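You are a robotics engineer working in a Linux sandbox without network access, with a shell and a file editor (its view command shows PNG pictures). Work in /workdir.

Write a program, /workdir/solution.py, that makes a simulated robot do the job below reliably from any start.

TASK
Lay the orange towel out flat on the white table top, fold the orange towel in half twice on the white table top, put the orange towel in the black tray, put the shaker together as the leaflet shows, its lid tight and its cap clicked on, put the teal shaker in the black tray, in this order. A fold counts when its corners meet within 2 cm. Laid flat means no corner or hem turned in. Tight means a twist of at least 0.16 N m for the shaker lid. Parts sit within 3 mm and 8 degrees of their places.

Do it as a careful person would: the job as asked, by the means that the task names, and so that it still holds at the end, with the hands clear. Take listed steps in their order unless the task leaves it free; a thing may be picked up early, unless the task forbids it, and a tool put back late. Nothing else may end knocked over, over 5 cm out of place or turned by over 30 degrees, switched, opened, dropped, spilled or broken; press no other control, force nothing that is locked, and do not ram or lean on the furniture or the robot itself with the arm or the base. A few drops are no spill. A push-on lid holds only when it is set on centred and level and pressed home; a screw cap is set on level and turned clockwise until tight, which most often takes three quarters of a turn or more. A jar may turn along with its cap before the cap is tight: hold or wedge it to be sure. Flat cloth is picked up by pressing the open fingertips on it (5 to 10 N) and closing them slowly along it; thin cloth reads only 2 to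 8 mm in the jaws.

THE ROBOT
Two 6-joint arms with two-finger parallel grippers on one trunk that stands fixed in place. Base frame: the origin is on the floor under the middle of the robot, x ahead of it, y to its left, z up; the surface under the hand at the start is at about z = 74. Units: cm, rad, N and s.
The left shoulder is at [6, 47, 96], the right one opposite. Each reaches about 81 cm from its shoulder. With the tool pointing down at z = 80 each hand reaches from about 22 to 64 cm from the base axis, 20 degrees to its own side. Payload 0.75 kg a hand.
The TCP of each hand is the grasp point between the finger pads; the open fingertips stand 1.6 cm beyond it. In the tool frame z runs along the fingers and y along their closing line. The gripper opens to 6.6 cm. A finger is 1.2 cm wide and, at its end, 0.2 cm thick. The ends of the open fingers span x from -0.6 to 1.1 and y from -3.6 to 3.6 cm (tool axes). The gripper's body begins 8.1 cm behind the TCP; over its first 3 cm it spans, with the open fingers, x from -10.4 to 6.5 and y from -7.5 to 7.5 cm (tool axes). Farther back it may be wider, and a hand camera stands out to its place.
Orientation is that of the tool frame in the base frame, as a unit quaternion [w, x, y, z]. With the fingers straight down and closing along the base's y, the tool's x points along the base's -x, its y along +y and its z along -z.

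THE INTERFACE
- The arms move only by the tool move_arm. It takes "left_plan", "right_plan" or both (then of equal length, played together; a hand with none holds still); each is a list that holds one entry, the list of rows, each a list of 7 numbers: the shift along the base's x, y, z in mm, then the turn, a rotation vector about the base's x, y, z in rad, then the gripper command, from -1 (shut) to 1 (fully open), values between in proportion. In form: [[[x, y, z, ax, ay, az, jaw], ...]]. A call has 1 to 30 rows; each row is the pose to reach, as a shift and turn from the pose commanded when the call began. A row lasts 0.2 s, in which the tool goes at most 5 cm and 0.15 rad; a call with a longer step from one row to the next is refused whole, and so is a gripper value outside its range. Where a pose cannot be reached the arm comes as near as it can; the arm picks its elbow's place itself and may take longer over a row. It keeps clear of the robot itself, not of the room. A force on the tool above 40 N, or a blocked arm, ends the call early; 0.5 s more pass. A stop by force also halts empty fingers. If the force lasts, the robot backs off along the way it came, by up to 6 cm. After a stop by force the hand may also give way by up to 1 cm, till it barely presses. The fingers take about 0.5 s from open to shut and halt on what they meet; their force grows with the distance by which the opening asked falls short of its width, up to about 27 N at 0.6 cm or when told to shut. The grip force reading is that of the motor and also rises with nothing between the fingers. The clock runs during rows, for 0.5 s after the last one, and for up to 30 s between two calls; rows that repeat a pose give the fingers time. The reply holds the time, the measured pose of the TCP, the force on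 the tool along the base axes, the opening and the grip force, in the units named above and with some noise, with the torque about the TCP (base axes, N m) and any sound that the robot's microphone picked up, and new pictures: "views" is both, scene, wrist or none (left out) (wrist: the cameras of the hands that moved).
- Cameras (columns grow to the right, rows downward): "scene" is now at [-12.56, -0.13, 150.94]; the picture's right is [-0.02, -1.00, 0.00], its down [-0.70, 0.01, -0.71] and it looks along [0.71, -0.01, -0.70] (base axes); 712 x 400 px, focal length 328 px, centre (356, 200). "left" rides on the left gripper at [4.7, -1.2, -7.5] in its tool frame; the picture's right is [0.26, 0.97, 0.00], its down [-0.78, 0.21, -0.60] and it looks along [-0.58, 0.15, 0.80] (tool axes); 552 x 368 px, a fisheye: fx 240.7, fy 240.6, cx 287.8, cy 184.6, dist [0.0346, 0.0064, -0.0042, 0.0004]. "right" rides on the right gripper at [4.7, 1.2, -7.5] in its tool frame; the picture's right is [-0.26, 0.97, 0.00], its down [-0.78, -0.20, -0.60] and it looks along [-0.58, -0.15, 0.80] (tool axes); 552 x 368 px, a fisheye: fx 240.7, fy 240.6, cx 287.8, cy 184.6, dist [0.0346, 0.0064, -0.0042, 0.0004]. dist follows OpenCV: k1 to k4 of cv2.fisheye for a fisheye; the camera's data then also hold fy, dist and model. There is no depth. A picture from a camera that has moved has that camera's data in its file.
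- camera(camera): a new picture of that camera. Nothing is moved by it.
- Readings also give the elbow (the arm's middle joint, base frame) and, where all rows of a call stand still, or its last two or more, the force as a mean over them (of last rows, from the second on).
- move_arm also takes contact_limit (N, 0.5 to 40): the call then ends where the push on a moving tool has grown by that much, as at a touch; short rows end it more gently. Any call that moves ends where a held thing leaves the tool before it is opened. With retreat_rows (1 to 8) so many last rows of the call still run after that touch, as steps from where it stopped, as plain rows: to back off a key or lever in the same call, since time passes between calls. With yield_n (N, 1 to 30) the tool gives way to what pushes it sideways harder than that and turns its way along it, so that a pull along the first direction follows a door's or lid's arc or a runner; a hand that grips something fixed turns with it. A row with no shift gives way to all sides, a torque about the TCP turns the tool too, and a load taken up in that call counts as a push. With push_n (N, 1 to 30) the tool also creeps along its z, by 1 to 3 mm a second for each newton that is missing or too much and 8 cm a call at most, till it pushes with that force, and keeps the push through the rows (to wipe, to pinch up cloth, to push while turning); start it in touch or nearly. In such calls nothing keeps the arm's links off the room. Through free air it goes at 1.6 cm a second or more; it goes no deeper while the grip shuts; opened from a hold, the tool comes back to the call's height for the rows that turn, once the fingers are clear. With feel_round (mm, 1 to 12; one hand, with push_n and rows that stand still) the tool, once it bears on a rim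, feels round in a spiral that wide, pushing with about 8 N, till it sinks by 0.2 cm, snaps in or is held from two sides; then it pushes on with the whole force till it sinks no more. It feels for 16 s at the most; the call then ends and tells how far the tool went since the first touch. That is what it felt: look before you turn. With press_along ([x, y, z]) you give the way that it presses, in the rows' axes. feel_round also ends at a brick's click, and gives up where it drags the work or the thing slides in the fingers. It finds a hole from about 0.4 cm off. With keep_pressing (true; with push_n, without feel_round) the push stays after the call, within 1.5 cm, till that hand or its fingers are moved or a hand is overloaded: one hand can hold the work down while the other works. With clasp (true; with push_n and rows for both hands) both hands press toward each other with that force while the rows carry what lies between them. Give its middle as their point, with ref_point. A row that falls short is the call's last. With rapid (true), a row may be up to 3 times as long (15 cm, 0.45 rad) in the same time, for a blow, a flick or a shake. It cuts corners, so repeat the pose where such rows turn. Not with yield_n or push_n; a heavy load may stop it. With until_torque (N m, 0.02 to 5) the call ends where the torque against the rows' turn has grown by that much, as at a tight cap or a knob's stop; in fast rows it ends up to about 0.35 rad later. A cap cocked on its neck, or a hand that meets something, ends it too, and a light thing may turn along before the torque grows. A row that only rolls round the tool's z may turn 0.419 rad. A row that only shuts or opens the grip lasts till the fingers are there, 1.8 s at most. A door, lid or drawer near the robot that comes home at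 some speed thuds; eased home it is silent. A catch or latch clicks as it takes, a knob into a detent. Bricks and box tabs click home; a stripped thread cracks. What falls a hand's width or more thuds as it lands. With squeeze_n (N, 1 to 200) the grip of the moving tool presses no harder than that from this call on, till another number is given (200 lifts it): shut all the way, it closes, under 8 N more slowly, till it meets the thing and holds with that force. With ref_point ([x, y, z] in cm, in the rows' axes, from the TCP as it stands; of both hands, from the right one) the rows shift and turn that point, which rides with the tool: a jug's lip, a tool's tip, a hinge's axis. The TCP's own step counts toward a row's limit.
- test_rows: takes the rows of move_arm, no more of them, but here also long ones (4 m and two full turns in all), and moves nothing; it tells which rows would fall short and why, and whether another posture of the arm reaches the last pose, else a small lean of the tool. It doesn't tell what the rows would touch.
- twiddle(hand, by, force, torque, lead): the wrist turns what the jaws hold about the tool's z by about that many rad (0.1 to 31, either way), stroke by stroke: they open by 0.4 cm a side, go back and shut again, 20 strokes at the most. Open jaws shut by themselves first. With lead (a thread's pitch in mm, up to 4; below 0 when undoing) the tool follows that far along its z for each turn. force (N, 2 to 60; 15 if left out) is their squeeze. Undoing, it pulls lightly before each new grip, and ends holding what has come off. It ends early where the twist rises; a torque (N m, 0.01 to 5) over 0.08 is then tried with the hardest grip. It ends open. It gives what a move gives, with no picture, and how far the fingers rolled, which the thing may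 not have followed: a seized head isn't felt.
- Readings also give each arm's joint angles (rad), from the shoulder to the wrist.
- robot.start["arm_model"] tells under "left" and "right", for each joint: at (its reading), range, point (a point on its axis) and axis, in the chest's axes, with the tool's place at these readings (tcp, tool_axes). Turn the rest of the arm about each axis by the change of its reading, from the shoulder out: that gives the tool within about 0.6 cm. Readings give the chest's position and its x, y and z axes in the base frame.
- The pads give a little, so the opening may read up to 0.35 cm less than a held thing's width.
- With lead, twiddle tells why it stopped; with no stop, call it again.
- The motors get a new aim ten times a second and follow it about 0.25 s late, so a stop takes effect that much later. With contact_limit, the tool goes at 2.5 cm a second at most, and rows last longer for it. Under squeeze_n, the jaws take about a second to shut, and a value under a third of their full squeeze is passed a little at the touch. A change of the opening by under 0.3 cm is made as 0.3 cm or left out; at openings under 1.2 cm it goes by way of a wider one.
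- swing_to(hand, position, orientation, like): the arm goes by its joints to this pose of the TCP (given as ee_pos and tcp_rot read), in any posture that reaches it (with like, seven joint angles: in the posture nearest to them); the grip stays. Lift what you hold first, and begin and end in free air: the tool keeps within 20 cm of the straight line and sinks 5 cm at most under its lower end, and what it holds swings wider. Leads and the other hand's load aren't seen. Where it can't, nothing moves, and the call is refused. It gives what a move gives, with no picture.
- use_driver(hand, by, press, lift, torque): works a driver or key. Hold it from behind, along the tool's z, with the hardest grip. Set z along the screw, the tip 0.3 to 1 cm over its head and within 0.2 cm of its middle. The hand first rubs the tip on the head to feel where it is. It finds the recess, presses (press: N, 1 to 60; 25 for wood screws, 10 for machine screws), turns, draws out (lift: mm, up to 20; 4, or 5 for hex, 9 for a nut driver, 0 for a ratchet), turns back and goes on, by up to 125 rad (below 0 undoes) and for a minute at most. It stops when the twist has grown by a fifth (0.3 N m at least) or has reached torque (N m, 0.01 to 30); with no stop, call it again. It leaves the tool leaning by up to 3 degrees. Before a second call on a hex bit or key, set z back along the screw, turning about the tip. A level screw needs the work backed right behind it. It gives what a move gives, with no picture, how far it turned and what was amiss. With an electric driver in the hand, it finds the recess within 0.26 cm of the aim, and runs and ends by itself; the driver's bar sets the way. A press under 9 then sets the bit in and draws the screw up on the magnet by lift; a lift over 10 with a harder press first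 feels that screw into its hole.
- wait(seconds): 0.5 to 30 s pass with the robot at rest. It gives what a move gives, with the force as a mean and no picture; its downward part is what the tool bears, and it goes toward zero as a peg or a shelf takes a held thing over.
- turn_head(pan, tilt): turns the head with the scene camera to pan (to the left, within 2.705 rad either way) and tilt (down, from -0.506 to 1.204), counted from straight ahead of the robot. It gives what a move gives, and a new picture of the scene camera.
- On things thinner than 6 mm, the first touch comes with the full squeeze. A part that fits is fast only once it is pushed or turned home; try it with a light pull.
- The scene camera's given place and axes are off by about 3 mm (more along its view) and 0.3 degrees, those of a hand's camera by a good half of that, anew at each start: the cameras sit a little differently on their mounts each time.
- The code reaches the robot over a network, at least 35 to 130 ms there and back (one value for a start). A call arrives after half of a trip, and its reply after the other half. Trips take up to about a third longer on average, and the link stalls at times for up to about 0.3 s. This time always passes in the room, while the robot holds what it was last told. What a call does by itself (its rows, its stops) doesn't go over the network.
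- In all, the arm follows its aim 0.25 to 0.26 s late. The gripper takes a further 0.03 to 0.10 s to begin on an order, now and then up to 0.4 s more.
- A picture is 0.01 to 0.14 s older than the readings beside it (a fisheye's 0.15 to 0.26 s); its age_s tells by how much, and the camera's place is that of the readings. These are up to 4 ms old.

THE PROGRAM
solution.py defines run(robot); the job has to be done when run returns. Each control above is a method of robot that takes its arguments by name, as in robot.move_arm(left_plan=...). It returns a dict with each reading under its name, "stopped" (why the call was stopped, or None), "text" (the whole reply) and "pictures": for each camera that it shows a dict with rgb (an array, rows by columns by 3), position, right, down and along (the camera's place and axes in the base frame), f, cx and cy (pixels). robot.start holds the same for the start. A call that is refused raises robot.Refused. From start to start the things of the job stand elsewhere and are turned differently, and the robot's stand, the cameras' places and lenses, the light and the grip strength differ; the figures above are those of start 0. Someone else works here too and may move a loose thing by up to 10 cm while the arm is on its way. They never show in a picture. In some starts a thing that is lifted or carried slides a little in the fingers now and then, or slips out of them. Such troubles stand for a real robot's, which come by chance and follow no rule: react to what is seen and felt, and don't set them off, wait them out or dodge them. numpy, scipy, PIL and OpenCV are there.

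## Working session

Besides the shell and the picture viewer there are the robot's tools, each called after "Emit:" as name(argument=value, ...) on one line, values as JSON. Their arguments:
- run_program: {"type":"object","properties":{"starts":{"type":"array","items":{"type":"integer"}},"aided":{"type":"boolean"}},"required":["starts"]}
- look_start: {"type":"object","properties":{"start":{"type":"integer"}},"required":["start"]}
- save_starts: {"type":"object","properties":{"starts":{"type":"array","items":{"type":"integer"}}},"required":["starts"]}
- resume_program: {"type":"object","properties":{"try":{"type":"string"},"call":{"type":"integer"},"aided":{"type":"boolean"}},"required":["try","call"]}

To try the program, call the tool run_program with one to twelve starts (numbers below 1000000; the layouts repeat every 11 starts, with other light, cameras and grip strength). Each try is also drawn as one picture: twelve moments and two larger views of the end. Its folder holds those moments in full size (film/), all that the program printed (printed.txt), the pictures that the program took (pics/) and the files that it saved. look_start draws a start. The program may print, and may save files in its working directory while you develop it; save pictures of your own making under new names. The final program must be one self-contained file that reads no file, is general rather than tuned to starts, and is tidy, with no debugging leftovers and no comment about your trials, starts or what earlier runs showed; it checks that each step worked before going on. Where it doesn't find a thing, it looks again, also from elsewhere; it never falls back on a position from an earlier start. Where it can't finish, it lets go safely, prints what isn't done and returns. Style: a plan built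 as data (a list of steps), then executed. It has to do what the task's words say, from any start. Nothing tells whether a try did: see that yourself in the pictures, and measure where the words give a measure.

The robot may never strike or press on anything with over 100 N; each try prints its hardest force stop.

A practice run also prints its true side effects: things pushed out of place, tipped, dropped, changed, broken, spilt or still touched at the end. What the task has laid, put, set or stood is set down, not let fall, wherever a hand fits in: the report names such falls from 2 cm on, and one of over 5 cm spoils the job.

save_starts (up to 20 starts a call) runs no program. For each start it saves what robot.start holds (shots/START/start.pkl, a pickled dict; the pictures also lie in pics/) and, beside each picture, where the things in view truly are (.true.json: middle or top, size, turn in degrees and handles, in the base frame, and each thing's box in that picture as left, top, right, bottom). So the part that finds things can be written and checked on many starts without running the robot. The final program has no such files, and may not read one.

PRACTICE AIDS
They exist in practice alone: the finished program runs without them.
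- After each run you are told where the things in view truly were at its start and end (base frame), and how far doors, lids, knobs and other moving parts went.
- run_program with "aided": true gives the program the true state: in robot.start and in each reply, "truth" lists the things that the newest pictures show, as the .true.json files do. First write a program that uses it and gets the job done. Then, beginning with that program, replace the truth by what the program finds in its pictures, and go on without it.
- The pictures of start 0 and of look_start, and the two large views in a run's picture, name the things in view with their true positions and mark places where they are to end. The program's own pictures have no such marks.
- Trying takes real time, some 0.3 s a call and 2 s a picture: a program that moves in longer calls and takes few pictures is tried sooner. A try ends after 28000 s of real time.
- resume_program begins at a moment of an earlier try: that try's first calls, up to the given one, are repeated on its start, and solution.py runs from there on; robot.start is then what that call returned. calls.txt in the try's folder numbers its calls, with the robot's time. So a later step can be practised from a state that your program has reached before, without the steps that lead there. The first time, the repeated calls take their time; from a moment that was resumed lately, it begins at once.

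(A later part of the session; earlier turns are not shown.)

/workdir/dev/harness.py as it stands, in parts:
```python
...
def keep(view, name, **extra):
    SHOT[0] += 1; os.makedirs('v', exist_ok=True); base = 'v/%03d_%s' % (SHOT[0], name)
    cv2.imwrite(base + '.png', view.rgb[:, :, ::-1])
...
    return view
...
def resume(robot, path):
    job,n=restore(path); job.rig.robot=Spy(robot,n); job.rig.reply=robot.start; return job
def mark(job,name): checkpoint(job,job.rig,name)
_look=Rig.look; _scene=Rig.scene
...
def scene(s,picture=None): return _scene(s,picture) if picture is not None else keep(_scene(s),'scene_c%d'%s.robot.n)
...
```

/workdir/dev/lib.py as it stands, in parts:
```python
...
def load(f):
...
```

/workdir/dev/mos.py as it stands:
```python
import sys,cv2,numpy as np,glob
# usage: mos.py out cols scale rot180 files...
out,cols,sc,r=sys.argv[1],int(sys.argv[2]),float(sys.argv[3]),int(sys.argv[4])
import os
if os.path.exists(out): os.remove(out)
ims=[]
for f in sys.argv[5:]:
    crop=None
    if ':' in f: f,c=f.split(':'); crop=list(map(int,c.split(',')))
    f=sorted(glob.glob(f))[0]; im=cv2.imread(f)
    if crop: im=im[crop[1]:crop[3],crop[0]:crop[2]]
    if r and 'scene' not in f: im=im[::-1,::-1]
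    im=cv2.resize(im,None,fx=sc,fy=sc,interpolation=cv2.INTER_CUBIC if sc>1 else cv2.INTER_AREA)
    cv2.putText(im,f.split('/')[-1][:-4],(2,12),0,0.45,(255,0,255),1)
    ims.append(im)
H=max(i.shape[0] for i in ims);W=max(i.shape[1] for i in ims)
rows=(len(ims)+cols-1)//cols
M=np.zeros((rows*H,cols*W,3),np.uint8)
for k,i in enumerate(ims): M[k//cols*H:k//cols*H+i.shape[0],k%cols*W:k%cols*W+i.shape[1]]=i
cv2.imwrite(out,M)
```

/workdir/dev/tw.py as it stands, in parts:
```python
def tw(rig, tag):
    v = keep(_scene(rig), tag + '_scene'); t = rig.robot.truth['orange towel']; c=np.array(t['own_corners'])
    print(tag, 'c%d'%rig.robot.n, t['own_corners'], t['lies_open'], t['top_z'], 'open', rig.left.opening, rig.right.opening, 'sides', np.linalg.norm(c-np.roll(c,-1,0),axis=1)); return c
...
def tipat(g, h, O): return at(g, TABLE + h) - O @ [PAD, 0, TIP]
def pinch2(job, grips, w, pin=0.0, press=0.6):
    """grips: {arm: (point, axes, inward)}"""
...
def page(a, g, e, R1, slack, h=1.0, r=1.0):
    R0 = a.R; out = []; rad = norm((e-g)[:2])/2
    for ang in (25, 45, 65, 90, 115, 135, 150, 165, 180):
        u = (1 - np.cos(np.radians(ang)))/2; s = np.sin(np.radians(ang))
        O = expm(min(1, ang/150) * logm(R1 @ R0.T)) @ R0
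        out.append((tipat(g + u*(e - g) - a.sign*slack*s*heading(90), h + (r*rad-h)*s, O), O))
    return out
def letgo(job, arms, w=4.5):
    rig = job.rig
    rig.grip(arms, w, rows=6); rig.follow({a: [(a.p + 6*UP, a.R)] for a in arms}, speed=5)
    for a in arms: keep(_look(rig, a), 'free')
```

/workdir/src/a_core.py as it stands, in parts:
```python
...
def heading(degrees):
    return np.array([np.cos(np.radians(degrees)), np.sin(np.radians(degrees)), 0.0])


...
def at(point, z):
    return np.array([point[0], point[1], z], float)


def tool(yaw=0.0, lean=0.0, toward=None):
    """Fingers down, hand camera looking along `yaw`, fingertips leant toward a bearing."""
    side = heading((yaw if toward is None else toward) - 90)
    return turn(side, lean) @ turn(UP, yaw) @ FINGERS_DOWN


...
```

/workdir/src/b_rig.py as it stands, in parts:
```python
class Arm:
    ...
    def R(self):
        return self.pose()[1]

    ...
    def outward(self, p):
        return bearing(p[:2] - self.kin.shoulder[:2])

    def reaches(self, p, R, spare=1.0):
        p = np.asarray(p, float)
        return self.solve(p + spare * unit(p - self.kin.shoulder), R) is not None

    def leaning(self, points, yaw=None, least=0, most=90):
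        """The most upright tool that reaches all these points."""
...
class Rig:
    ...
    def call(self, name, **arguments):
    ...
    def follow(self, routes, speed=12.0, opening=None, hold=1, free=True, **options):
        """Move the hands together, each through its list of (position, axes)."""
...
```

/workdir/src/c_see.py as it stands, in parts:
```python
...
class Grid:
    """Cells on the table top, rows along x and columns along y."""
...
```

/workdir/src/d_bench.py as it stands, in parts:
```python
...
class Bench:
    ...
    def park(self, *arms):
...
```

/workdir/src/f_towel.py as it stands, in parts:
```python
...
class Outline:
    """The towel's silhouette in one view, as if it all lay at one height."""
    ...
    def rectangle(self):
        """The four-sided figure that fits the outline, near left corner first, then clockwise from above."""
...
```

```bash
cd /workdir && cat src/e_parts.py src/f_towel.py src/h_plan.py dev/harness.py dev/tw.py dev/build.py
```

```text
# ---------------------------------------------------------------- picking and placing parts

def grip_pose(part, foot, R):
    """Where the TCP is when the fingertips hold the part standing at `foot`."""
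    middle = foot + (part.tips + 0.4) * UP - R @ [PAD, 0.0, TIP - 0.4]
    return middle + max(0.0, foot[2] + part.tips - lowest_tip(middle, R, 0.0)) * UP


def gape(part):
    return min(part.width + (1.6 if part is STRAINER else 2.4), FULL_OPENING)


def grip_axes(bench, part, foot, yaws=None):
    """The most upright tool that reaches the part and leaves the hand room."""
    arm = bench.rig.left
    outward = arm.outward(foot)
    best = []
    for lean in range(0, 34, 3):
        for yaw in (yaws or [outward + k for k in range(-80, 81, 10)]):
            R = tool(yaw, lean, outward)
            p = grip_pose(part, foot, R)
            if (lean == 0 or abs(wrap(yaw - outward)) < 25 or yaws) and all(
                    arm.reaches(p + up * UP, R, 0.6) for up in (0, 6)):
                room = min(bench.hand_room(p + up * UP, R, FULL_OPENING, but=part) for up in (0, 4))
                best.append((min(room, 2.0) - 0.03 * lean - 0.004 * abs(wrap(yaw - outward)), room, R))
        if best and max(room for _, room, _ in best) > 1.0:
            break
    if not best:
        raise Trouble(f"the {part.name} is out of reach")
    return max(best, key=lambda b: b[0])[2]


def ring_eye(view, foot):
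    """The bearing of the ring's eye from its middle."""
    yellow = (labelled(view) == YELLOW).astype(np.float32)
    bearings = np.arange(-180, 180, 3)
    eyes = foot + 0.4 * UP + np.array([4.1 * heading(b) + 1.05 * Part.CIRCLE for b in bearings])
    cover = view.sample(yellow, view.project(eyes)).mean(1)
    return float(bearings[np.argmax(ndimage.gaussian_filter1d(cover, 1.0, mode="wrap"))])


def spot_again(bench, part, view):
    """Note where a hand's view shows the part now; None if it does not show it."""
    grid = Grid.around(bench.places[part], 13, 0.25)
    foot = part.find([view], grid, bench.grid.value(bench.inset, grid.points) > 0)
    if foot is not None:
        bench.places[part] = foot
    return foot


def holds(arm, part):
    return part.width - 0.7 < arm.opening < part.width + 0.4


def approach(bench, part, yaws_for):
    """Bring the open hand just over the part, following it if it has moved; give the grip pose."""
    rig, arm = bench.rig, bench.rig.left
    foot, view, stage, R = bench.places[part], None, 0, None
    for _ in range(8):
        if stage < 2:
            R = grip_axes(bench, part, foot, yaws_for(view, foot) if view else None)
        p = grip_pose(part, foot, R)
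        over = (part.height - part.tips + (3.5 if stage == 0 else 0.7)) * UP
        if stage == 0:
            bench.go(arm, p + over, R, opening=FULL_OPENING)
        else:
            rig.settle(arm, p + over, R, within=0.15)
        view = rig.look(arm)
        seen = spot_again(bench, part, view)
        if seen is None:
            return None
        shift, foot = norm(seen - foot), seen
        if stage and shift < 0.5:
            return grip_pose(part, foot, R), R
        stage = 0 if shift > 2.0 else stage + 1
    return None


def pick(job, part, yaws_for=lambda view, foot: None):
    """Take a part off the table with the left hand and lift it a little."""
    rig, bench, arm = job.rig, job.bench, job.rig.left
    for _ in range(5):
        if part not in bench.places and not bench.find_parts(bench.look_around(), job.loose()):
            if part not in bench.places:
                continue
        pose = approach(bench, part, yaws_for)
        if pose is None:
            del bench.places[part]
            continue
        p, R = pose
        rig.settle(arm, at(p, arm.p[2]), R, opening=gape(part))
        rig.settle(arm, p, R, speed=4, within=0.1)
        rig.grip([arm], 0.0, rows=3, squeeze_n=200)
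        held = arm.R.T @ (bench.places[part] - arm.p), arm.R.T
        if holds(arm, part) and rig.move(arm, arm.p + 1.5 * UP, speed=5) and holds(arm, part):
            del bench.places[part]
            job.held = (part, *held)
            return
        rig.grip([arm], FULL_OPENING, rows=3)
        rig.move(arm, p + (part.height - part.tips + 4) * UP, R)
    raise Trouble(f"the {part.name} could not be picked up")


def carry(job, p, R, speed=10.0):
    """Take the held part to a pose of the hand, no higher than the things in between ask."""
    rig, bench, arm = job.rig, job.bench, job.rig.left
    part, foot, axes = job.held
    rim = foot + (part.radius + (2.4 if part is RING else 0.0)) * Part.CIRCLE[::4] @ axes.T
    for height in np.arange(max(arm.p[2], p[2]), 112, 1.0):
        ends = [(at(arm.p, height), arm.R), (at(p, height), R)]
        if all(min(bench.hand_room(*pose, part.width), bench.room(pose[0] + rim @ pose[1].T).min()) > 0.9
               for pose in glide(ends, 30)[1:-2]):
            break
    if not rig.follow({arm: ends + [(p, R)]}, speed=speed) or not holds(arm, part):
        raise Trouble(f"the {part.name} slipped from the fingers")


def put_down(job, spot, R):
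    """Stand the held part on the table."""
    rig, bench, arm = job.rig, job.bench, job.rig.left
    part, foot, _ = job.held
    p = spot - R @ foot
    carry(job, p + 1.5 * UP, R)
    rig.move(arm, p - 0.25 * UP, R, speed=2, free=False)
    rig.grip([arm], gape(part), rows=4)
    job.held = None
    bench.places[part] = spot
    rig.move(arm, p + (part.height - part.tips + 1.0) * UP, R, speed=5)
    rig.move(arm, arm.p + 2.5 * UP, R, opening=FULL_OPENING)
    if spot_again(bench, part, rig.look(arm)) is None:
        del bench.places[part]


def turned_for(job, spot):
    """The held part's tool, turned about the upright so as to reach the spot with most room."""
    bench, arm = job.bench, job.rig.left
    part, foot, _ = job.held
    swing = wrap(arm.outward(spot) - arm.outward(arm.p))
    options = []
    for extra in range(-90, 91, 15):
        R = turn(UP, swing + extra) @ arm.R
        p = spot - R @ foot
        if all(arm.reaches(p + up * UP, R, 0.3) for up in (0, 7)):
            options.append((min(bench.hand_room(p, R, FULL_OPENING), 2.0) - 0.004 * abs(swing + extra), R))
    if not options:
        raise Trouble(f"the {part.name} cannot be stood at {np.round(spot)}")
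    return max(options, key=lambda o: o[0])[1]


def towel_zone(bench):
    """The lower and upper corner of the stretch of table on which the towel is laid out."""
    near = bench.grid.points[..., 0][bench.inset > 0].min() + 12.0
    cells = bench.grid.points[(bench.off_tray(bench.grid.points) < 0) & (bench.grid.points[..., 0] > near - 2)]
    low = np.array([near, max(cells[:, 1].max() + 2.5, -0.5 * TOWEL[0] - 2), TABLE])
    return low, low + [TOWEL[1], TOWEL[0], 0.0]


def off_zone(bench, points):
    low, high = towel_zone(bench)
    return np.maximum(low - points, points - high)[..., :2].max(-1)


def parking(bench, part, start):
    """A free spot beside the towel's stretch: the bottle's in the middle of the near edge."""
    points = bench.grid.points
    radius = part.radius + (2.4 if part is RING else 0.0)
    reach = np.linalg.norm((points - bench.rig.left.kin.shoulder)[..., :2], axis=-1)
    room = bench.room(points, but=part) - radius
    fits = np.minimum(bench.inset - radius - 1.0, off_zone(bench, points) - radius - 3.5)
    cost = 30 * np.maximum(-fits, 0) + 10 * np.maximum(reach - 55.5, 0) + 3 * np.maximum(3.5 - room, 0) ** 2
    if part is BOTTLE:
        cost += 0.5 * abs(points[..., 1] + 2.5) + points[..., 0] + np.maximum(9.0 - room, 0)
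    else:
        cost += 0.1 * np.linalg.norm(points - start, axis=-1)
        if BOTTLE in bench.places:
            cost += 3 * np.maximum(15 - np.linalg.norm(points - bench.places[BOTTLE], axis=-1), 0)
    return points[np.unravel_index(np.argmin(cost), cost.shape)]


def in_the_way(bench):
    return [part for part, foot in bench.places.items()
            if off_zone(bench, foot) < part.radius + (6.0 if part is BOTTLE and abs(foot[1]) > 8 else 2.5)
            or part is BOTTLE and abs(foot[1]) > 10]


def move_aside(job, part):
    start = job.bench.places[part]
    pick(job, part)
    spot = parking(job.bench, part, start)
    put_down(job, spot, turned_for(job, spot))


def make_room(job):
    bench = job.bench
    for _ in range(3):
        if len(bench.places) < len(PARTS):
            bench.find_parts(bench.look_around(), PARTS)
    for part in PARTS:
        if part in in_the_way(bench):
            move_aside(job, part)
    bench.find_parts(bench.look_around(), PARTS)


# ---------------------------------------------------------------- seeing the towel

TOWEL = (45.0, 30.0)
CLOTH = 0.45              # its thickness


class Corner:
    """A square corner of the towel's outline, with the two hems that leave it."""

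    def __init__(self, point, hems, flaw):
        self.point, self.hems, self.flaw = point, hems, flaw
        self.inward = unit(hems[0] + hems[1])


def line_through(points):
    middle = points.mean(0)
    way = np.linalg.eigh((points - middle).T @ (points - middle))[1][:, -1]
    return middle, way, float(np.sqrt((np.cross(points - middle, way) ** 2).sum(1).mean()))


def crossing(a, a_way, b, b_way):
    return a + a_way * np.cross(b - a, b_way)[2] / np.cross(a_way, b_way)[2]


class Outline:
    """The towel's silhouette in one view, as if it all lay at one height."""

    def __init__(self, view, grid, height=CLOTH):
        labels, z = labelled(view), TABLE + height
        self.grid = grid
        self.cells = ndimage.binary_fill_holes(largest(
            cv2.GaussianBlur(grid.seen(view, labels == ORANGE, z), (0, 0), 1.0) > 0.5))
        self.area = self.cells.sum() * grid.step ** 2
        self.points, self.true = np.zeros((0, 3)), np.zeros(0, bool)
        if self.area > 10:
            cells = self.cells.astype(np.uint8)
            self.points = grid.place(cv2.findContours(cells, cv2.RETR_EXTERNAL, cv2.CHAIN_APPROX_NONE)[0][0][:, 0])
            open_table = grid.seen(view, cv2.erode(np.isin(labels, (WHITE, GREY, WIRE, ORANGE, YELLOW))
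                                                   .astype(np.uint8), disc(2)), z)
            self.true = grid.value(np.pad(open_table[2:-2, 2:-2], 2), self.points) > 0.9

    def corners(self, hem=4.5):
        """The square corners whose two hems run straight over open table."""
        count, span = len(self.points), int(hem / self.grid.step / 1.1)
        if count < 4 * span:
            return []
        before, after = (unit(np.roll(self.points, k, 0) - self.points) for k in (span, -span))
        sharp = (before * after).sum(1) - 9 * (np.cross(before, after)[:, 2] > 0)
        found = []
        for k in np.nonzero((sharp == ndimage.maximum_filter1d(sharp, span, mode="wrap")) & (sharp > -0.6))[0]:
            stretches = [(k + way * np.arange(span // 5, span)) % count for way in (-1, 1)]
            if min(self.true[s].mean() for s in stretches) < 0.6:
                continue
            (a, a_way, a_rough), (b, b_way, b_rough) = (line_through(self.points[s[self.true[s]]]) for s in stretches)
            if abs(a_way @ b_way) > 0.55:
                continue
            point = crossing(a, a_way, b, b_way)
            hems = unit([a - point, b - point])
            blunt = np.linalg.norm(self.points - point, axis=1).min()
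            flaw = 1.5 * abs(hems[0] @ hems[1]) + 3 * max(a_rough, b_rough) + 0.7 * blunt
            if all(norm(point - other.point) > 2 for other in found):
                found.append(Corner(point, hems, flaw))
        return found

    def rectangle(self):
        """The four-sided figure that fits the outline, near left corner first, then clockwise from above."""
        if self.area < 100:
            return None
        box = self.grid.place(cv2.boxPoints(cv2.minAreaRect(cv2.findNonZero(self.cells.astype(np.uint8)))))
        middle = box.mean(0)
        box = np.array(sorted(box, key=lambda p: -(bearing(p - middle) - 179) % 360))
        points = self.points[self.true]
        for band in (2.0, 0.8):
            lines = []
            for a, b in zip(box, np.roll(box, -1, 0)):
                along, off = (points - a) @ unit(b - a), abs(np.cross(points - a, unit(b - a))[:, 2])
                near = points[(off < band) & (along > 1) & (along < norm(b - a) - 1)]
                lines.append(line_through(near)[:2] if len(near) > 15 else (a, unit(b - a)))
            box = np.array([crossing(*lines[k - 1], *lines[k]) for k in range(4)])
        return box

    def misfit(self, box):
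        """By how much the outline strays from the figure, at its corners or along its sides."""
        points = self.points[self.true]
        sides = [abs(np.cross(points - a, unit(b - a))[:, 2]) for a, b in zip(box, np.roll(box, -1, 0))]
        corners = np.linalg.norm(self.points[:, None] - box, axis=2).min(0)
        return max(np.percentile(np.min(sides, 0), 99), 0.7 * corners.max())


# ---------------------------------------------------------------- the plan

class Job:
    def __init__(self, robot):
        self.rig = Rig(robot)
        self.bench = Bench(self.rig)
        self.held = None          # the part in the left hand, its foot and its axes in the tool frame
        self.fitted = []

    def loose(self):
        return [part for part in PARTS if part not in self.fitted]


# ================= development harness =================
import pickle, os, time, traceback
np.set_printoptions(precision=2, suppress=True, linewidth=170)
class Spy:
    def __init__(s, robot, n=0): s.robot = robot; s.Refused = robot.Refused; s.start = robot.start; s.n = n; s.truth = {}; s.note(robot.start)
    def note(s, r):
        for t in r.get('truth', []): s.truth[t['name']] = t
    def __getattr__(s, name):
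        if name.startswith('__'): raise AttributeError(name)
        def f(**k):
            s.n += 1
            r = getattr(s.robot, name)(**k); s.note(r)
            if r.get('stopped'): print('   [%d] %s STOPPED: %s' % (s.n, name, r['stopped']))
            known = ('time', 'left_', 'right_', 'chest', 'head', 'left joints', 'right joints', 'taken', 'stopped')
            extra = [l for l in r['text'].split('\n') if not l.startswith(known)]
            if extra: print('   [%d] %s: %s' % (s.n, name, ' | '.join(extra)[:500]))
            return r
        return f
def checkpoint(obj, rig, name):
    spy = rig.robot; rig.robot = None; reply = rig.reply; rig.reply = None
    with open('ck_%s.pkl' % name, 'wb') as f: Pk(f).dump((obj, spy.n))
    rig.robot = spy; rig.reply = reply
    print('== checkpoint', name, 'call', spy.n, 't', reply.get('time'), 'real %.0f' % (time.time() - T0))
class Pk(pickle.Pickler):
    def persistent_id(s, o):
        if isinstance(o, Part): return o.name.upper()
        return o.__name__ if (isinstance(o, type) or callable(o)) and globals().get(getattr(o, '__name__', '')) is o and getattr(o, '__module__', '') == __name__ else None
class Unp(pickle.Unpickler):
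    def persistent_load(s, n): return globals()[n]
def restore(path): return Unp(open('/workdir/runs/' + path, 'rb')).load()
SHOT = [0]
def keep(view, name, **extra):
    SHOT[0] += 1; os.makedirs('v', exist_ok=True); base = 'v/%03d_%s' % (SHOT[0], name)
    cv2.imwrite(base + '.png', view.rgb[:, :, ::-1])
    pickle.dump(dict(picture={k: v for k, v in view.picture.items()}, p=view.p, R=view.R, hand=view.hand, **extra), open(base + '.pkl', 'wb'))
    return view
T0 = time.time()
NAMES={'teal shaker':BOTTLE,'whisk ball':BALL,'carry ring':RING,'yellow strainer':STRAINER,'shaker lid':LID,'spout cap':CAP}
def true_foot(t):
    c=at(t['centre'],t['foot_top_z'][0])
    return c-1.2*heading(t['yaw']) if t['name']=='carry ring' else c
def report(job):
    T=job.rig.robot.truth
    for n,part in NAMES.items():
        f=job.bench.places.get(part)
        print('   ',part.name,f,'score %.2f'%getattr(part,'score',-1),'err',None if f is None or n not in T else (f-true_foot(T[n]))[:2],'tilt',T.get(n,{}).get('tilt'))
    print('    tray',job.bench.tray,T.get('black tray'))
def resume(robot, path):
    job,n=restore(path); job.rig.robot=Spy(robot,n); job.rig.reply=robot.start; return job
def mark(job,name): checkpoint(job,job.rig,name)
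_look=Rig.look; _scene=Rig.scene
def look(s,arm): return keep(_look(s,arm),'%s_c%d'%(arm.side,s.robot.n))
def scene(s,picture=None): return _scene(s,picture) if picture is not None else keep(_scene(s),'scene_c%d'%s.robot.n)
Rig.look=look; Rig.scene=scene
def tw(rig, tag):
    v = keep(_scene(rig), tag + '_scene'); t = rig.robot.truth['orange towel']; c=np.array(t['own_corners'])
    print(tag, 'c%d'%rig.robot.n, t['own_corners'], t['lies_open'], t['top_z'], 'open', rig.left.opening, rig.right.opening, 'sides', np.linalg.norm(c-np.roll(c,-1,0),axis=1)); return c
def ax(arm, p, least=0): return arm.leaning(p, least=least)
def xpinch(job, arm, g, w=4.0, R=None):
    rig = job.rig; g = at(g, TABLE)
    R = arm.leaning([at(g, 75), at(g, 81)]) if R is None else R
    p = g - R @ [PAD, 0, TIP]; p = p + (TABLE - lowest_tip(p, R, w)) * UP
    job.bench.go(arm, p + 6*UP, R, opening=w); rig.settle(arm, p + 2*UP, R)
    rig.move(arm, p - 0.6*UP, R, speed=2, free=False); keep(_look(rig, arm), 'pressed')
    rig.grip([arm], 0, rows=10); print('pinch', arm.side, arm.p - p, arm.opening)
    rig.move(arm, p + 3*UP, R, speed=5); keep(_look(rig, arm), 'lifted'); print('   lifted', arm.opening)
def both(rig, pts, speed=10):
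    L, R = rig.arms
    rig.follow({L: [(np.array(a, float), ax(L, a)) for a, b in pts], R: [(np.array(b, float), ax(R, b)) for a, b in pts]}, speed=speed)
def one(rig, arm, pts, speed=10): rig.follow({arm: [(np.array(a, float), ax(arm, a)) for a in pts]}, speed=speed)
def tipat(g, h, O): return at(g, TABLE + h) - O @ [PAD, 0, TIP]
def pinch2(job, grips, w, pin=0.0, press=0.6):
    """grips: {arm: (point, axes, inward)}"""
    rig = job.rig; P = {}
    for a, (g, O, inw) in grips.items():
        p = tipat(g, 0, O); P[a] = p + (TABLE - lowest_tip(p, O, w)) * UP
        job.bench.go(a, P[a] + 7*UP, O, opening=w)
    for _ in range(2): rig.follow({a: [(P[a] + 1.5*UP, grips[a][1])] for a in P})
    rig.follow({a: [(P[a] - press*UP, grips[a][1])] for a in P}, speed=2, free=False)
    for a in P: keep(_look(rig, a), 'pressed')
    cmd = {}
    for a in P:
        n = 10; O = grips[a][1]
        path = [(P[a] - press*UP + pin*min(1, (k+1.5)/n)*grips[a][2], O, 0) for k in range(n+2)]
        cmd[a] = (a.aims(path) if pin else [a.aim]*(n+2), list(np.linspace(a.jaw, -1, n+1)[1:]))
    rig.send(cmd, free=False)
    print('pinch', [(a.p - P[a], a.opening) for a in P])
    rig.follow({a: [(a.p + 2.5*UP, a.R)] for a in P}, speed=5); print('   lifted', [a.opening for a in P])
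    for a in P: keep(_look(rig, a), 'lifted')
def arc(a, g, e, R1, slack):
    R0 = a.R; out = []
    for u, h in ((.2, 7), (.5, 10), (.8, 6), (.95, 2.5), (1, 1.0)):
        O = expm(min(1, u*1.3) * logm(R1 @ R0.T)) @ R0
        out.append((tipat(g + u*(e - g) - a.sign*slack*(u < .9)*heading(90), h, O), O))
    return out
def page(a, g, e, R1, slack, h=1.0, r=1.0):
    R0 = a.R; out = []; rad = norm((e-g)[:2])/2
    for ang in (25, 45, 65, 90, 115, 135, 150, 165, 180):
        u = (1 - np.cos(np.radians(ang)))/2; s = np.sin(np.radians(ang))
        O = expm(min(1, ang/150) * logm(R1 @ R0.T)) @ R0
        out.append((tipat(g + u*(e - g) - a.sign*slack*s*heading(90), h + (r*rad-h)*s, O), O))
    return out
def letgo(job, arms, w=4.5):
    rig = job.rig
    rig.grip(arms, w, rows=6); rig.follow({a: [(a.p + 6*UP, a.R)] for a in arms}, speed=5)
    for a in arms: keep(_look(rig, a), 'free')
import sys,glob
parts=[open(f).read() for f in sorted(glob.glob('/workdir/src/*.py'))]
if len(sys.argv)>1: parts+=[open('/workdir/dev/harness.py').read(),open(sys.argv[1]).read()]
s=''.join(parts); compile(s,'solution.py','exec'); open('/workdir/solution.py','w').write(s); print(s.count('\n'),'lines')
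```

```bash
cd /workdir && sed -n 52,80p dev/x5.py; ls runs; cat dev/last.py dev/lib.py; python3 - <<'E'
import json,glob
for n in range(11):
    f=sorted(glob.glob(f'shots/{n}/pics/*scene.true.json'))[0]
    d=json.load(open(f))
    if n==0: print(json.dumps(d)[:3000])
    for t in (d if isinstance(d,list) else d.get('things',d)):
        if 'towel' in t['name']: print(n,t.get('own_corners'),t.get('lies_open'),t.get('top_z'))
E
```

```text
    for a in arms: keep(_look(rig, a), 'free')
def run(robot):
    job = resume(robot, '016_start4/ck_up.pkl'); rig = job.rig; L, R = rig.arms
    both(rig, [((66,22.5,107), (66,-21.5,107))], speed=7); rig.call('wait', seconds=1.5)
    both(rig, [((x,22.5,z), (x,-21.5,z)) for x, z in ((65,104.5), (58,101), (48,91.5), (39,78.5), (37.5,76.6))], speed=8); c = tw(rig, 'laid')
    rig.grip([L, R], 4, rows=6); rig.follow({a: [(a.p + 6*UP, a.R)] for a in rig.arms}); job.bench.park(); c = tw(rig, 'free')
    mark(job, 'laid')
    X = heading(0); Y = heading(90)
    gl, gr = c[0] + 0.8*X - 1.5*Y, c[1] + 0.8*X + 1.5*Y
    pinch2(job, {L: (gl, tool(-90), X), R: (gr, tool(90), X)}, 3.6, pin=1.2); tw(rig, 'pinched')
    if min(L.opening, R.opening) < .1: return
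    el, er = c[3] - 2.0*X - 1.5*Y, c[2] - 2.0*X + 1.5*Y
    rl, rr = page(L, gl + 1.2*X, el, tool(-90, 18, -30), .3), page(R, gr + 1.2*X, er, tool(90, 18, 30), .3)
    rig.follow({L: rl[:6], R: rr[:6]}, speed=7); tw(rig, 'mid')
    rig.follow({L: rl[6:], R: rr[6:]}, speed=5); tw(rig, 'end'); keep(_look(rig, L), 'l'); keep(_look(rig, R), 'r')
    letgo(job, [L, R])
    job.bench.park(); c = tw(rig, 'free'); print(c[0]-c[3], c[1]-c[2])
    mark(job, 'fold')
002_start1
003_start0
004_start2
005_start10
005_start7
006_start4
007_start4
008_start4
009_start4
010_start4
011_start4
012_start4
013_start4
014_start4
015_start4
016_start4
017_start4
018_start4
019_start4
import sys,glob,os,subprocess
# usage: last.py cols scale [pattern...] : mosaic of the last run's kept views (scene cropped to table, hands to fingers)
run=sorted(glob.glob('/workdir/runs/*_start*'))[-1] if not os.environ.get('RUN') else glob.glob('/workdir/runs/'+os.environ['RUN']+'*')[0]
cols,sc=sys.argv[1:3]; pats=sys.argv[3:] or ['']
fs=[f for p in pats for f in sorted(glob.glob(run+'/v/*'+p+'*.png'))]
args=[f+(':170,40,550,320' if 'scene' in f else ':90,0,470,280') for f in fs]
subprocess.run(['python3','/workdir/dev/mos.py','/workdir/tmp/m.png',cols,sc,'1']+args); print(run,len(fs))
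import glob,pickle,json,time,numpy as np
np.set_printoptions(precision=2, suppress=True, linewidth=170)
exec(''.join(open(f).read() for f in sorted(glob.glob('/workdir/src/*.py'))))
def load(f):
    d=pickle.load(open(f,'rb')); v=View(d['picture'],d['p'],d['R'],d.get('hand')); v.extra=d; return v
def shot(n,cam='scene'):
    s=pickle.load(open(f'/workdir/shots/{n}/start.pkl','rb')); v=View(s['pictures'][cam])
    T={t['name']:t for t in json.load(open(f'/workdir/shots/{n}/pics/000_{cam}.true.json'))['things']}
    return v,T
def save(name,im): cv2.imwrite('/workdir/tmp/'+name,im[:,:,::-1] if im.ndim==3 else im)
def mosaic(ims,cols):
    H=max(i.shape[0] for i in ims);W=max(i.shape[1] for i in ims); rows=(len(ims)+cols-1)//cols
    M=np.zeros((rows*H,cols*W,3),np.uint8)
    for k,i in enumerate(ims): M[k//cols*H:k//cols*H+i.shape[0],k%cols*W:k%cols*W+i.shape[1]]=i if i.ndim==3 else i[...,None]
    return M
PAL=np.array([(255,255,255),(150,150,150),(255,0,255),(0,0,0),(255,230,0),(255,110,0),(0,160,160),(0,0,200)],np.uint8)
def draw(im,v,part,foot,axes=np.eye(3),col=(255,0,0),z=1):
    m=part.mask(v,foot,axes,np.zeros(2,int),np.array(v.rgb.shape[1::-1]),z)
    cs,_=cv2.findContours(m,cv2.RETR_LIST,cv2.CHAIN_APPROX_NONE); cv2.drawContours(im,cs,-1,col,1); return im
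NAMES={'teal shaker':BOTTLE,'whisk ball':BALL,'carry ring':RING,'yellow strainer':STRAINER,'shaker lid':LID,'spout cap':CAP}
def true_foot(t):
    c=at(t['centre'],t['foot_top_z'][0])
    return c-1.2*heading(t['yaw']) if t['name']=='carry ring' else c
{"time_s": 0.0, "things": [{"name": "orange towel", "centre": [62.5, 12.7, 76.5], "corners": [[56.5, -2.1, 74.3], [61.9, -1.9, 74.8], [68.7, 22.5, 74.3], [58.1, 23.6, 75.3]], "top_z": 82.8, "own_corners": [[65.9, 21.6, 74.3], [59.9, 7.1, 74.3], [56.5, -2.1, 74.3], [67.2, 23.5, 74.3]], "lies_open": 0.24, "box": [273, 182, 360, 219]}, {"name": "white table top", "top": [59.5, -9.0, 74.0], "size": [95.2, 68.0], "yaw": -90.0}, {"name": "black tray", "top": [52.1, -42.5, 74.4], "size": [22.4, 34.4], "yaw": -99.0}, {"name": "teal shaker", "centre": [49.6, 15.8, 81.5], "size": [5.7, 5.7, 15.0], "yaw": -106.0, "tilt": 0, "foot_top_z": [74.0, 89.0], "box": [285, 195, 310, 244]}, {"name": "whisk ball", "centre": [41.0, 9.6, 75.8], "size": [3.8, 3.8, 3.6], "yaw": -88.0, "tilt": 0, "foot_top_z": [74.0, 77.6], "box": [312, 250, 326, 264]}, {"name": "yellow strainer", "centre": [34.0, 34.8, 75.1], "size": [5.1, 5.1, 2.2], "yaw": -79.0, "tilt": 0, "foot_top_z": [74.0, 76.2], "box": [211, 273, 232, 291]}, {"name": "carry ring", "centre": [44.3, 30.1, 74.4], "size": [8.3, 5.9, 0.8], "yaw": 16.0, "tilt": 0, "foot_top_z": [74.0, 74.8], "box": [238, 239, 260, 264]}, {"name": "shaker lid", "centre": [54.9, 27.5, 76.3], "size": [6.0, 6.0, 4.7], "yaw": 87.0, "tilt": 0, "foot_top_z": [74.0, 78.7], "box": [254, 211, 275, 231]}, {"name": "spout cap", "centre": [35.7, 11.7, 74.8], "size": [2.9, 2.9, 1.6], "yaw": 89.0, "tilt": 0, "foot_top_z": [74.0, 75.6], "box": [304, 269, 316, 281]}, {"name": "blue tap lever", "centre": [42.7, 44.7, 74.8], "size":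 [2.2, 5.7, 1.6], "yaw": -90.0, "tilt": 0, "foot_top_z": [74.0, 75.7], "box": [188, 246, 203, 265]}, {"name": "white tap lever", "centre": [51.7, 44.7, 74.8], "size": [2.2, 5.7, 1.6], "yaw": -90.0, "tilt": 0, "foot_top_z": [74.0, 75.7], "box": [199, 222, 212, 240]}, {"name": "orange seal cup", "centre": [41.5, 51.8, 74.6], "size": [1.9, 1.9, 1.2], "yaw": -90.0, "tilt": 0, "foot_top_z": [74.0, 75.2], "box": [164, 255, 173, 263]}, {"name": "coil spring", "centre": [46.5, 51.7, 74.7], "size": [1.4, 1.4, 1.4], "yaw": -90.0, "tilt": 0, "foot_top_z": [74.0, 75.4]}, {"name": "screw bonnet", "centre": [52.5, 50.8, 74.8], "size": [3.4, 3.4, 1.7], "yaw": 90.0, "tilt": 0, "foot_top_z": [74.0, 75.7], "box": [179, 223, 193, 235]}]}
0 [[65.9, 21.6, 74.3], [59.9, 7.1, 74.3], [56.5, -2.1, 74.3], [67.2, 23.5, 74.3]] 0.24 82.8
1 [[65.6, 22.9, 74.3], [59.7, 7.6, 74.3], [52.9, -2.4, 74.3], [67.5, 23.6, 78.5]] 0.29 81.3
2 [[65.9, 21.6, 74.3], [59.9, 7.1, 74.3], [56.5, -2.1, 74.3], [67.8, 22.6, 75.3]] 0.23 81.7
3 [[65.8, 21.8, 74.3], [59.8, 7.1, 74.3], [56.1, -2.1, 74.3], [67.3, 22.3, 74.4]] 0.22 82.6
4 [[65.9, 21.6, 74.3], [59.9, 7.1, 74.3], [56.4, -2.1, 74.3], [67.5, 23.1, 74.3]] 0.23 82.1
5 [[65.9, 21.6, 74.3], [59.9, 7.1, 74.3], [56.5, -2.1, 74.3], [67.2, 23.3, 74.3]] 0.24 82.3
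6 [[65.9, 21.6, 74.3], [59.9, 7.1, 74.3], [56.5, -2.1, 74.3], [67.2, 23.5, 74.3]] 0.24 82.8
7 [[65.9, 21.6, 74.3], [59.9, 7.1, 74.3], [56.5, -2.1, 74.3], [67.2, 23.5, 74.3]] 0.24 82.8
8 [[65.9, 21.6, 74.3], [59.9, 7.1, 74.3], [56.4, -2.1, 74.3], [67.7, 22.7, 74.3]] 0.23 82.1
9 [[65.9, 21.6, 74.3], [59.9, 7.1, 74.3], [56.4, -2.1, 74.3], [68.5, 22.0, 78.6]] 0.22 82.6
10 [[65.9, 21.6, 74.3], [59.9, 7.1, 74.3], [56.5, -2.1, 74.3], [67.2, 23.5, 74.3]] 0.24 82.8
```

View /workdir/start0/pics/000_scene.png

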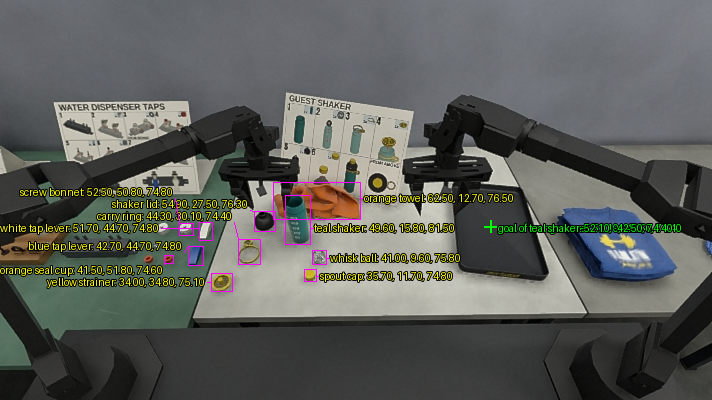

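```bash
cd /workdir && cat dev/tw.py > dev/x5.py && cat >> dev/x5.py <<'E'
def run(robot):
    job = resume(robot, '019_start4/ck_fold.pkl'); rig = job.rig; L, R = rig.arms
    c = tw(rig, 'start'); print(job.bench.tray, rig.robot.truth['black tray'])
    X = heading(0); Y = heading(90)
    g = (c[1]+c[2])/2 - 7.5*X + 0.9*Y
    pinch2(job, {R: (g, tool(0, 8, 90), Y)}, 4.0, pin=1.2); tw(rig, 'pinched')
    if R.opening < .1: return
    O = tool(0)
    rig.follow({R: [(tipat(g + y*Y, h, O), O) for y, h in ((0, 6), (-6, 10), (-17, 12))]}, speed=6); c = tw(rig, 'dragged')
    mark(job, 'dragged')
    e = (c[0]+c[3])/2 - 7.5*X - 1.5*Y
    O1 = R.leaning([tipat(e, 1.5, tool(0))], yaw=R.outward(e)); print(O1)
    for lean in range(10, 45, 2):
        O1 = tool(0, lean, R.outward(e))
        if R.reaches(tipat(e, 1.5, O1), O1, .3): break
    print('lean', lean, e)
    a = e - 42*Y
    rr = page(R, a, e, O1, 0, h=1.6, r=.95)
    rig.follow({R: rr[1:6]}, speed=7); tw(rig, 'mid')
    rig.follow({R: rr[6:]}, speed=5); tw(rig, 'end'); keep(_look(rig, R), 'r')
    letgo(job, [R])
    job.bench.park(); c = tw(rig, 'free'); print(c[0]-c[1], c[3]-c[2])
    mark(job, 'fold2')
E
python3 dev/build.py dev/x5.py
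```

```text
1321 lines
```

Emit:
resume_program(try="runs/019_start4", call=222, aided=true)

```text
start 4: the program ran to its end; ended at 499 s after 24 calls; force stops 0; side effects: none; picture: runs/020_start4/film.png
truly, at the start (base frame, cm): orange towel middle [62.3, 12.7, 76.5], its own corners [[65.9, 21.6, 74.3], [59.9, 7.1, 74.3], [56.4, -2.1, 74.3], [67.5, 23.1, 74.3]], 23% lying open; white table top top [59.5, -9.0, 74.0], turned -90.0 degrees; black tray top [50.0, -40.0, 74.4], turned -104.0 degrees; teal shaker middle [51.1, 17.7, 81.5], turned -92.0 degrees; whisk ball middle [33.6, 19.8, 75.8], turned -63.0 degrees; yellow strainer middle [31.3, 27.2, 75.1], turned -84.0 degrees; carry ring middle [44.0, 32.9, 74.4], turned 14.0 degrees; shaker lid middle [56.1, 28.0, 76.3], turned 105.0 degrees; spout cap middle [41.4, 14.7, 74.8], turned 89.0 degrees; orange seal cup middle [41.5, 57.3, 74.6], turned -90.0 degrees; coil spring middle [46.5, 57.2, 74.7], turned -90.0 degrees; orange seal cup middle [41.5, 51.8, 74.6], turned -90.0 degrees; screw bonnet middle [52.5, 57.8, 74.8], turned 90.0 degrees; tap body middle [51.8, 90.8, 77.2], turned -90.0 degrees; valve stem middle [43.0, 96.7, 78.1], turned -90.0 degrees; screw bonnet middle [52.5, 50.8, 74.8], turned 90.0 degrees
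truly, at the end (base frame, cm): orange towel middle [55.7, -9.4, 75.2], its own corners [[62.8, -0.8, 74.8], [63.0, 2.9, 74.3], [62.8, 1.2, 76.0], [62.2, -0.4, 74.3]], 28% lying open; white table top top [59.5, -9.0, 74.0], turned -90.0 degrees; black tray top [49.9, -41.9, 74.4], turned -105.0 degrees; teal shaker middle [28.1, -2.5, 81.5], turned -95.0 degrees; whisk ball middle [30.6, 19.3, 75.8], turned -65.0 degrees; yellow strainer middle [31.3, 27.2, 75.1], turned -84.0 degrees; carry ring middle [44.0, 32.9, 74.4], turned 14.0 degrees; shaker lid middle [56.2, 30.2, 76.3], turned 106.0 degrees; spout cap middle [31.3, 12.4, 74.8], turned 32.0 degrees; orange seal cup middle [41.5, 57.3, 74.6], turned -90.0 degrees; orange seal cup middle [41.5, 51.8, 74.6], turned -90.0 degrees; blue tap lever middle [42.7, 44.7, 74.8], turned -90.0 degrees; coil spring middle [46.5, 57.2, 74.7], turned -90.0 degrees; folded blue t-shirt middle [44.5, -72.7, 79.2], turned -90.0 degrees; coil spring middle [46.5, 51.7, 74.7], turned -90.0 degrees; folded blue t-shirt middle [44.5, -73.2, 77.1], turned -89.0 degrees
start c223 [[64.3, 21.7, 74.9], [61.4, -22.1, 75.8], [61.5, -22.4, 74.3], [63.8, 22.1, 74.3]] 0.51 76.0 open 4.48 4.54 sides [43.91  1.53 44.56  0.88]
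(array([ 49.4 , -39.77,  74.  ]), -13.6712999058484, 34.750249535037156, 23.398806110200425) {'name': 'black tray', 'top': [49.9, -41.9, 74.4], 'size': [22.4, 34.4], 'yaw': -105.0}
pinch [(array([0.74, 1.18, 0.5 ]), 0.7)]
   lifted [0.42]
pinched c232 [[64.3, 21.7, 74.9], [62.1, -21.8, 77.0], [61.8, -22.5, 75.4], [63.8, 22.1, 74.3]] 0.51 78.6 open 4.48 0.42 sides [43.61  1.77 44.66  0.88]
dragged c234 [[62.6, 0.1, 74.9], [61.4, -39.6, 85.2], [60.7, -41.2, 83.9], [62.1, 0.5, 74.3]] 0.47 87.8 open 4.48 0.42 sides [41.03  2.18 42.81  0.88]
== checkpoint dragged call 234 t 473.9 real 191
[[-0.65 -0.68  0.33]
 [-0.61  0.73  0.31]
 [-0.45  0.   -0.89]]
lean 22 [54.85 -1.2  74.6 ]
mid c237 [[62.5, -0.2, 74.9], [61.7, -11.0, 89.0], [60.7, -12.3, 87.5], [62.1, 0.2, 74.3]] 0.25 90.5 open 4.48 0.42 sides [17.78  2.22 18.23  0.82]
end c239 [[62.8, -0.5, 74.9], [61.8, 2.4, 78.3], [61.4, -1.6, 79.9], [62.2, 0.0, 74.3]] 0.25 79.9 open 4.48 0.42 sides [4.58 4.33 5.88 0.98]
free c246 [[62.8, -0.8, 74.8], [63.0, 2.9, 74.3], [62.8, 1.2, 76.0], [62.2, -0.4, 74.3]] 0.28 77.0 open 4.48 4.46 sides [3.74 2.41 2.41 0.88]
[-0.2 -3.7  0.5] [-0.6 -1.6 -1.7]
== checkpoint fold2 call 246 t 499.0 real 242
```

```bash
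cd /workdir && python3 dev/last.py 4 1.2
```

```text
/workdir/runs/020_start4 10
```

View /workdir/tmp/m.png

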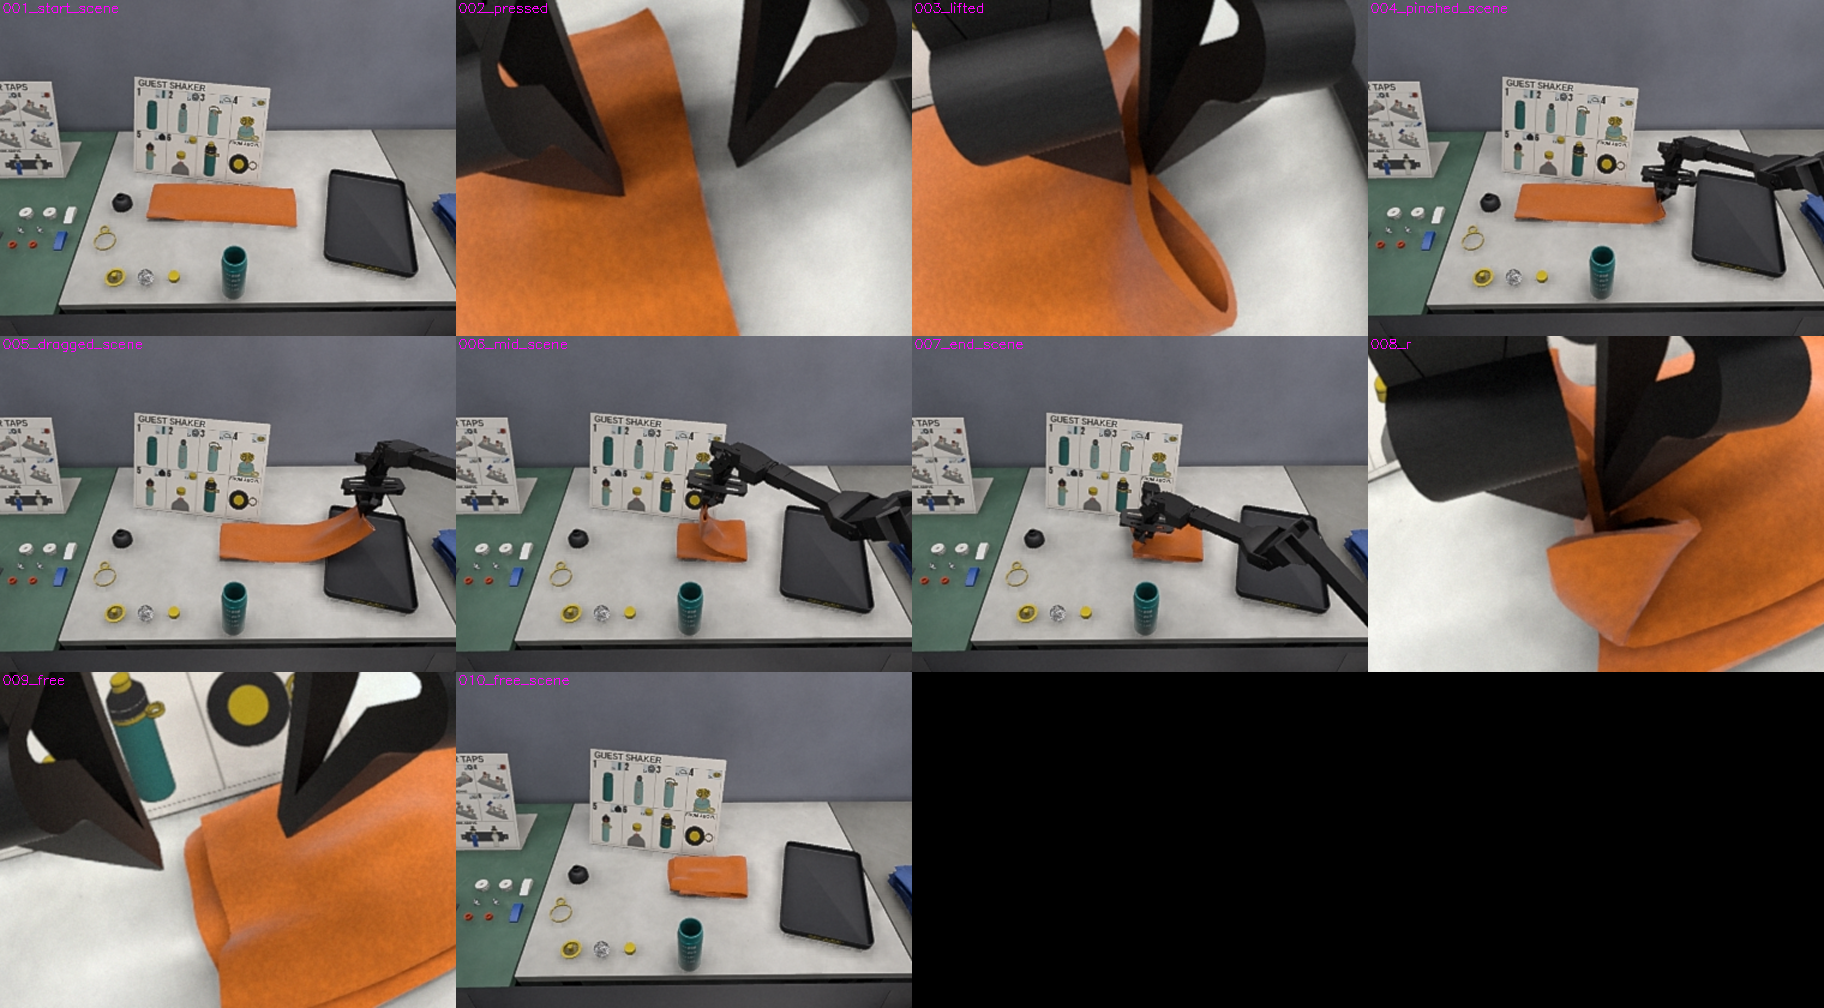

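```bash
cd /workdir && ls -l --time-style=full-iso runs/005_start7 runs/005_start10 runs/004_start2 | head -40
cat dev/tw.py > dev/x5.py && cat >> dev/x5.py <<'E'
def run(robot):
    job = resume(robot, '020_start4/ck_dragged.pkl'); rig = job.rig; L, R = rig.arms
    c = tw(rig, 'start')
    X = heading(0); Y = heading(90)
    e = (c[0]+c[3])/2 - 7.5*X - 4.0*Y
    for lean in range(10, 45, 2):
        O1 = tool(0, lean, R.outward(e))
        if R.reaches(tipat(e, 1.5, O1), O1, .3): break
    print('lean', lean, e)
    a = e - 38*Y
    rr = page(R, a, e, O1, 0, h=1.6, r=1.0)
    rig.follow({R: rr[1:6]}, speed=7)
    rig.follow({R: rr[6:]}, speed=5); tw(rig, 'end'); keep(_look(rig, R), 'r')
    letgo(job, [R])
    job.bench.park(); c = tw(rig, 'free'); print(c[0]-c[1], c[3]-c[2])
    mark(job, 'fold2')
    o = Outline(_scene(rig), Grid((30,75),(-35,30),.2), 1.5); box = o.rectangle(); print(box)
    g = (box[2]+box[3])/2 + 1.5*Y
    pinch2(job, {R: (g, tool(0, 12, 90), Y)}, 6.0, pin=1.5); tw(rig, 'pinched')
    if R.opening < .1: return
    O = tool(0)
    rig.follow({R: [(tipat(g + y*Y, h, O), O) for y, h in ((2, 8), (6, 17), (8, 28))]}, speed=6); c = tw(rig, 'hung')
    mid, along, ln, wd = job.bench.tray; mid = at(rig.robot.truth['black tray']['top'], 74); A = heading(along)
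    O = tool(along + 90)
    rig.follow({R: [(tipat(mid - 12*A, 27, O), O)]}, speed=10); rig.call('wait', seconds=1.5); c = tw(rig, 'over')
    mark(job, 'over')
    rig.follow({R: [(tipat(mid + s*A, h, O), O) for s, h in ((-12, 23), (-7, 19), (1, 10), (5.5, 3))]}, speed=6); c = tw(rig, 'down')
    letgo(job, [R], 6)
    job.bench.park(); c = tw(rig, 'free')
E
python3 dev/build.py dev/x5.py
```

```text
runs/004_start2:
total 21280
-rw-r--r-- 1 agent agent     1215 1970-01-01 00:00:00.000000000 +0000 calls.txt
drwxr-xr-x 2 agent agent     4096 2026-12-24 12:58:08.902525043 +0000 film
-rw-r--r-- 1 agent agent  1243053 1970-01-01 00:00:00.000000000 +0000 film.png
-rw-r--r-- 1 agent agent 20514604 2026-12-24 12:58:00.854524748 +0000 log.pkl
drwxr-xr-x 2 agent agent     4096 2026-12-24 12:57:39.538660977 +0000 pics
-rw-r--r-- 1 agent agent     7999 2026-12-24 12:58:00.840120787 +0000 printed.txt
-rw-r--r-- 1 agent agent     4985 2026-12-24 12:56:28.216031458 +0000 solution.py

runs/005_start10:
total 18144
-rw-r--r-- 1 agent agent     2312 1970-01-01 00:00:00.000000000 +0000 calls.txt
drwxr-xr-x 2 agent agent     4096 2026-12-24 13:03:43.586537275 +0000 film
-rw-r--r-- 1 agent agent  1291671 1970-01-01 00:00:00.000000000 +0000 film.png
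-rw-r--r-- 1 agent agent 17261378 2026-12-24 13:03:32.362536865 +0000 log.pkl
drwxr-xr-x 2 agent agent     4096 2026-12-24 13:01:55.369487768 +0000 pics
-rw-r--r-- 1 agent agent        0 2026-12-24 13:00:38.358530505 +0000 printed.txt
-rw-r--r-- 1 agent agent     4946 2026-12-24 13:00:38.011853199 +0000 solution.py

runs/005_start7:
total 18108
-rw-r--r-- 1 agent agent     2312 1970-01-01 00:00:00.000000000 +0000 calls.txt
drwxr-xr-x 2 agent agent     4096 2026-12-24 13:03:57.858537797 +0000 film
-rw-r--r-- 1 agent agent  1254032 1970-01-01 00:00:00.000000000 +0000 film.png
-rw-r--r-- 1 agent agent 17261665 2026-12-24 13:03:45.586537348 +0000 log.pkl
drwxr-xr-x 2 agent agent     4096 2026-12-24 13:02:10.655693597 +0000 pics
-rw-r--r-- 1 agent agent        0 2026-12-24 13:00:47.760165248 +0000 printed.txt
-rw-r--r-- 1 agent agent     4946 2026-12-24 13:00:47.423867178 +0000 solution.py
1327 lines
```

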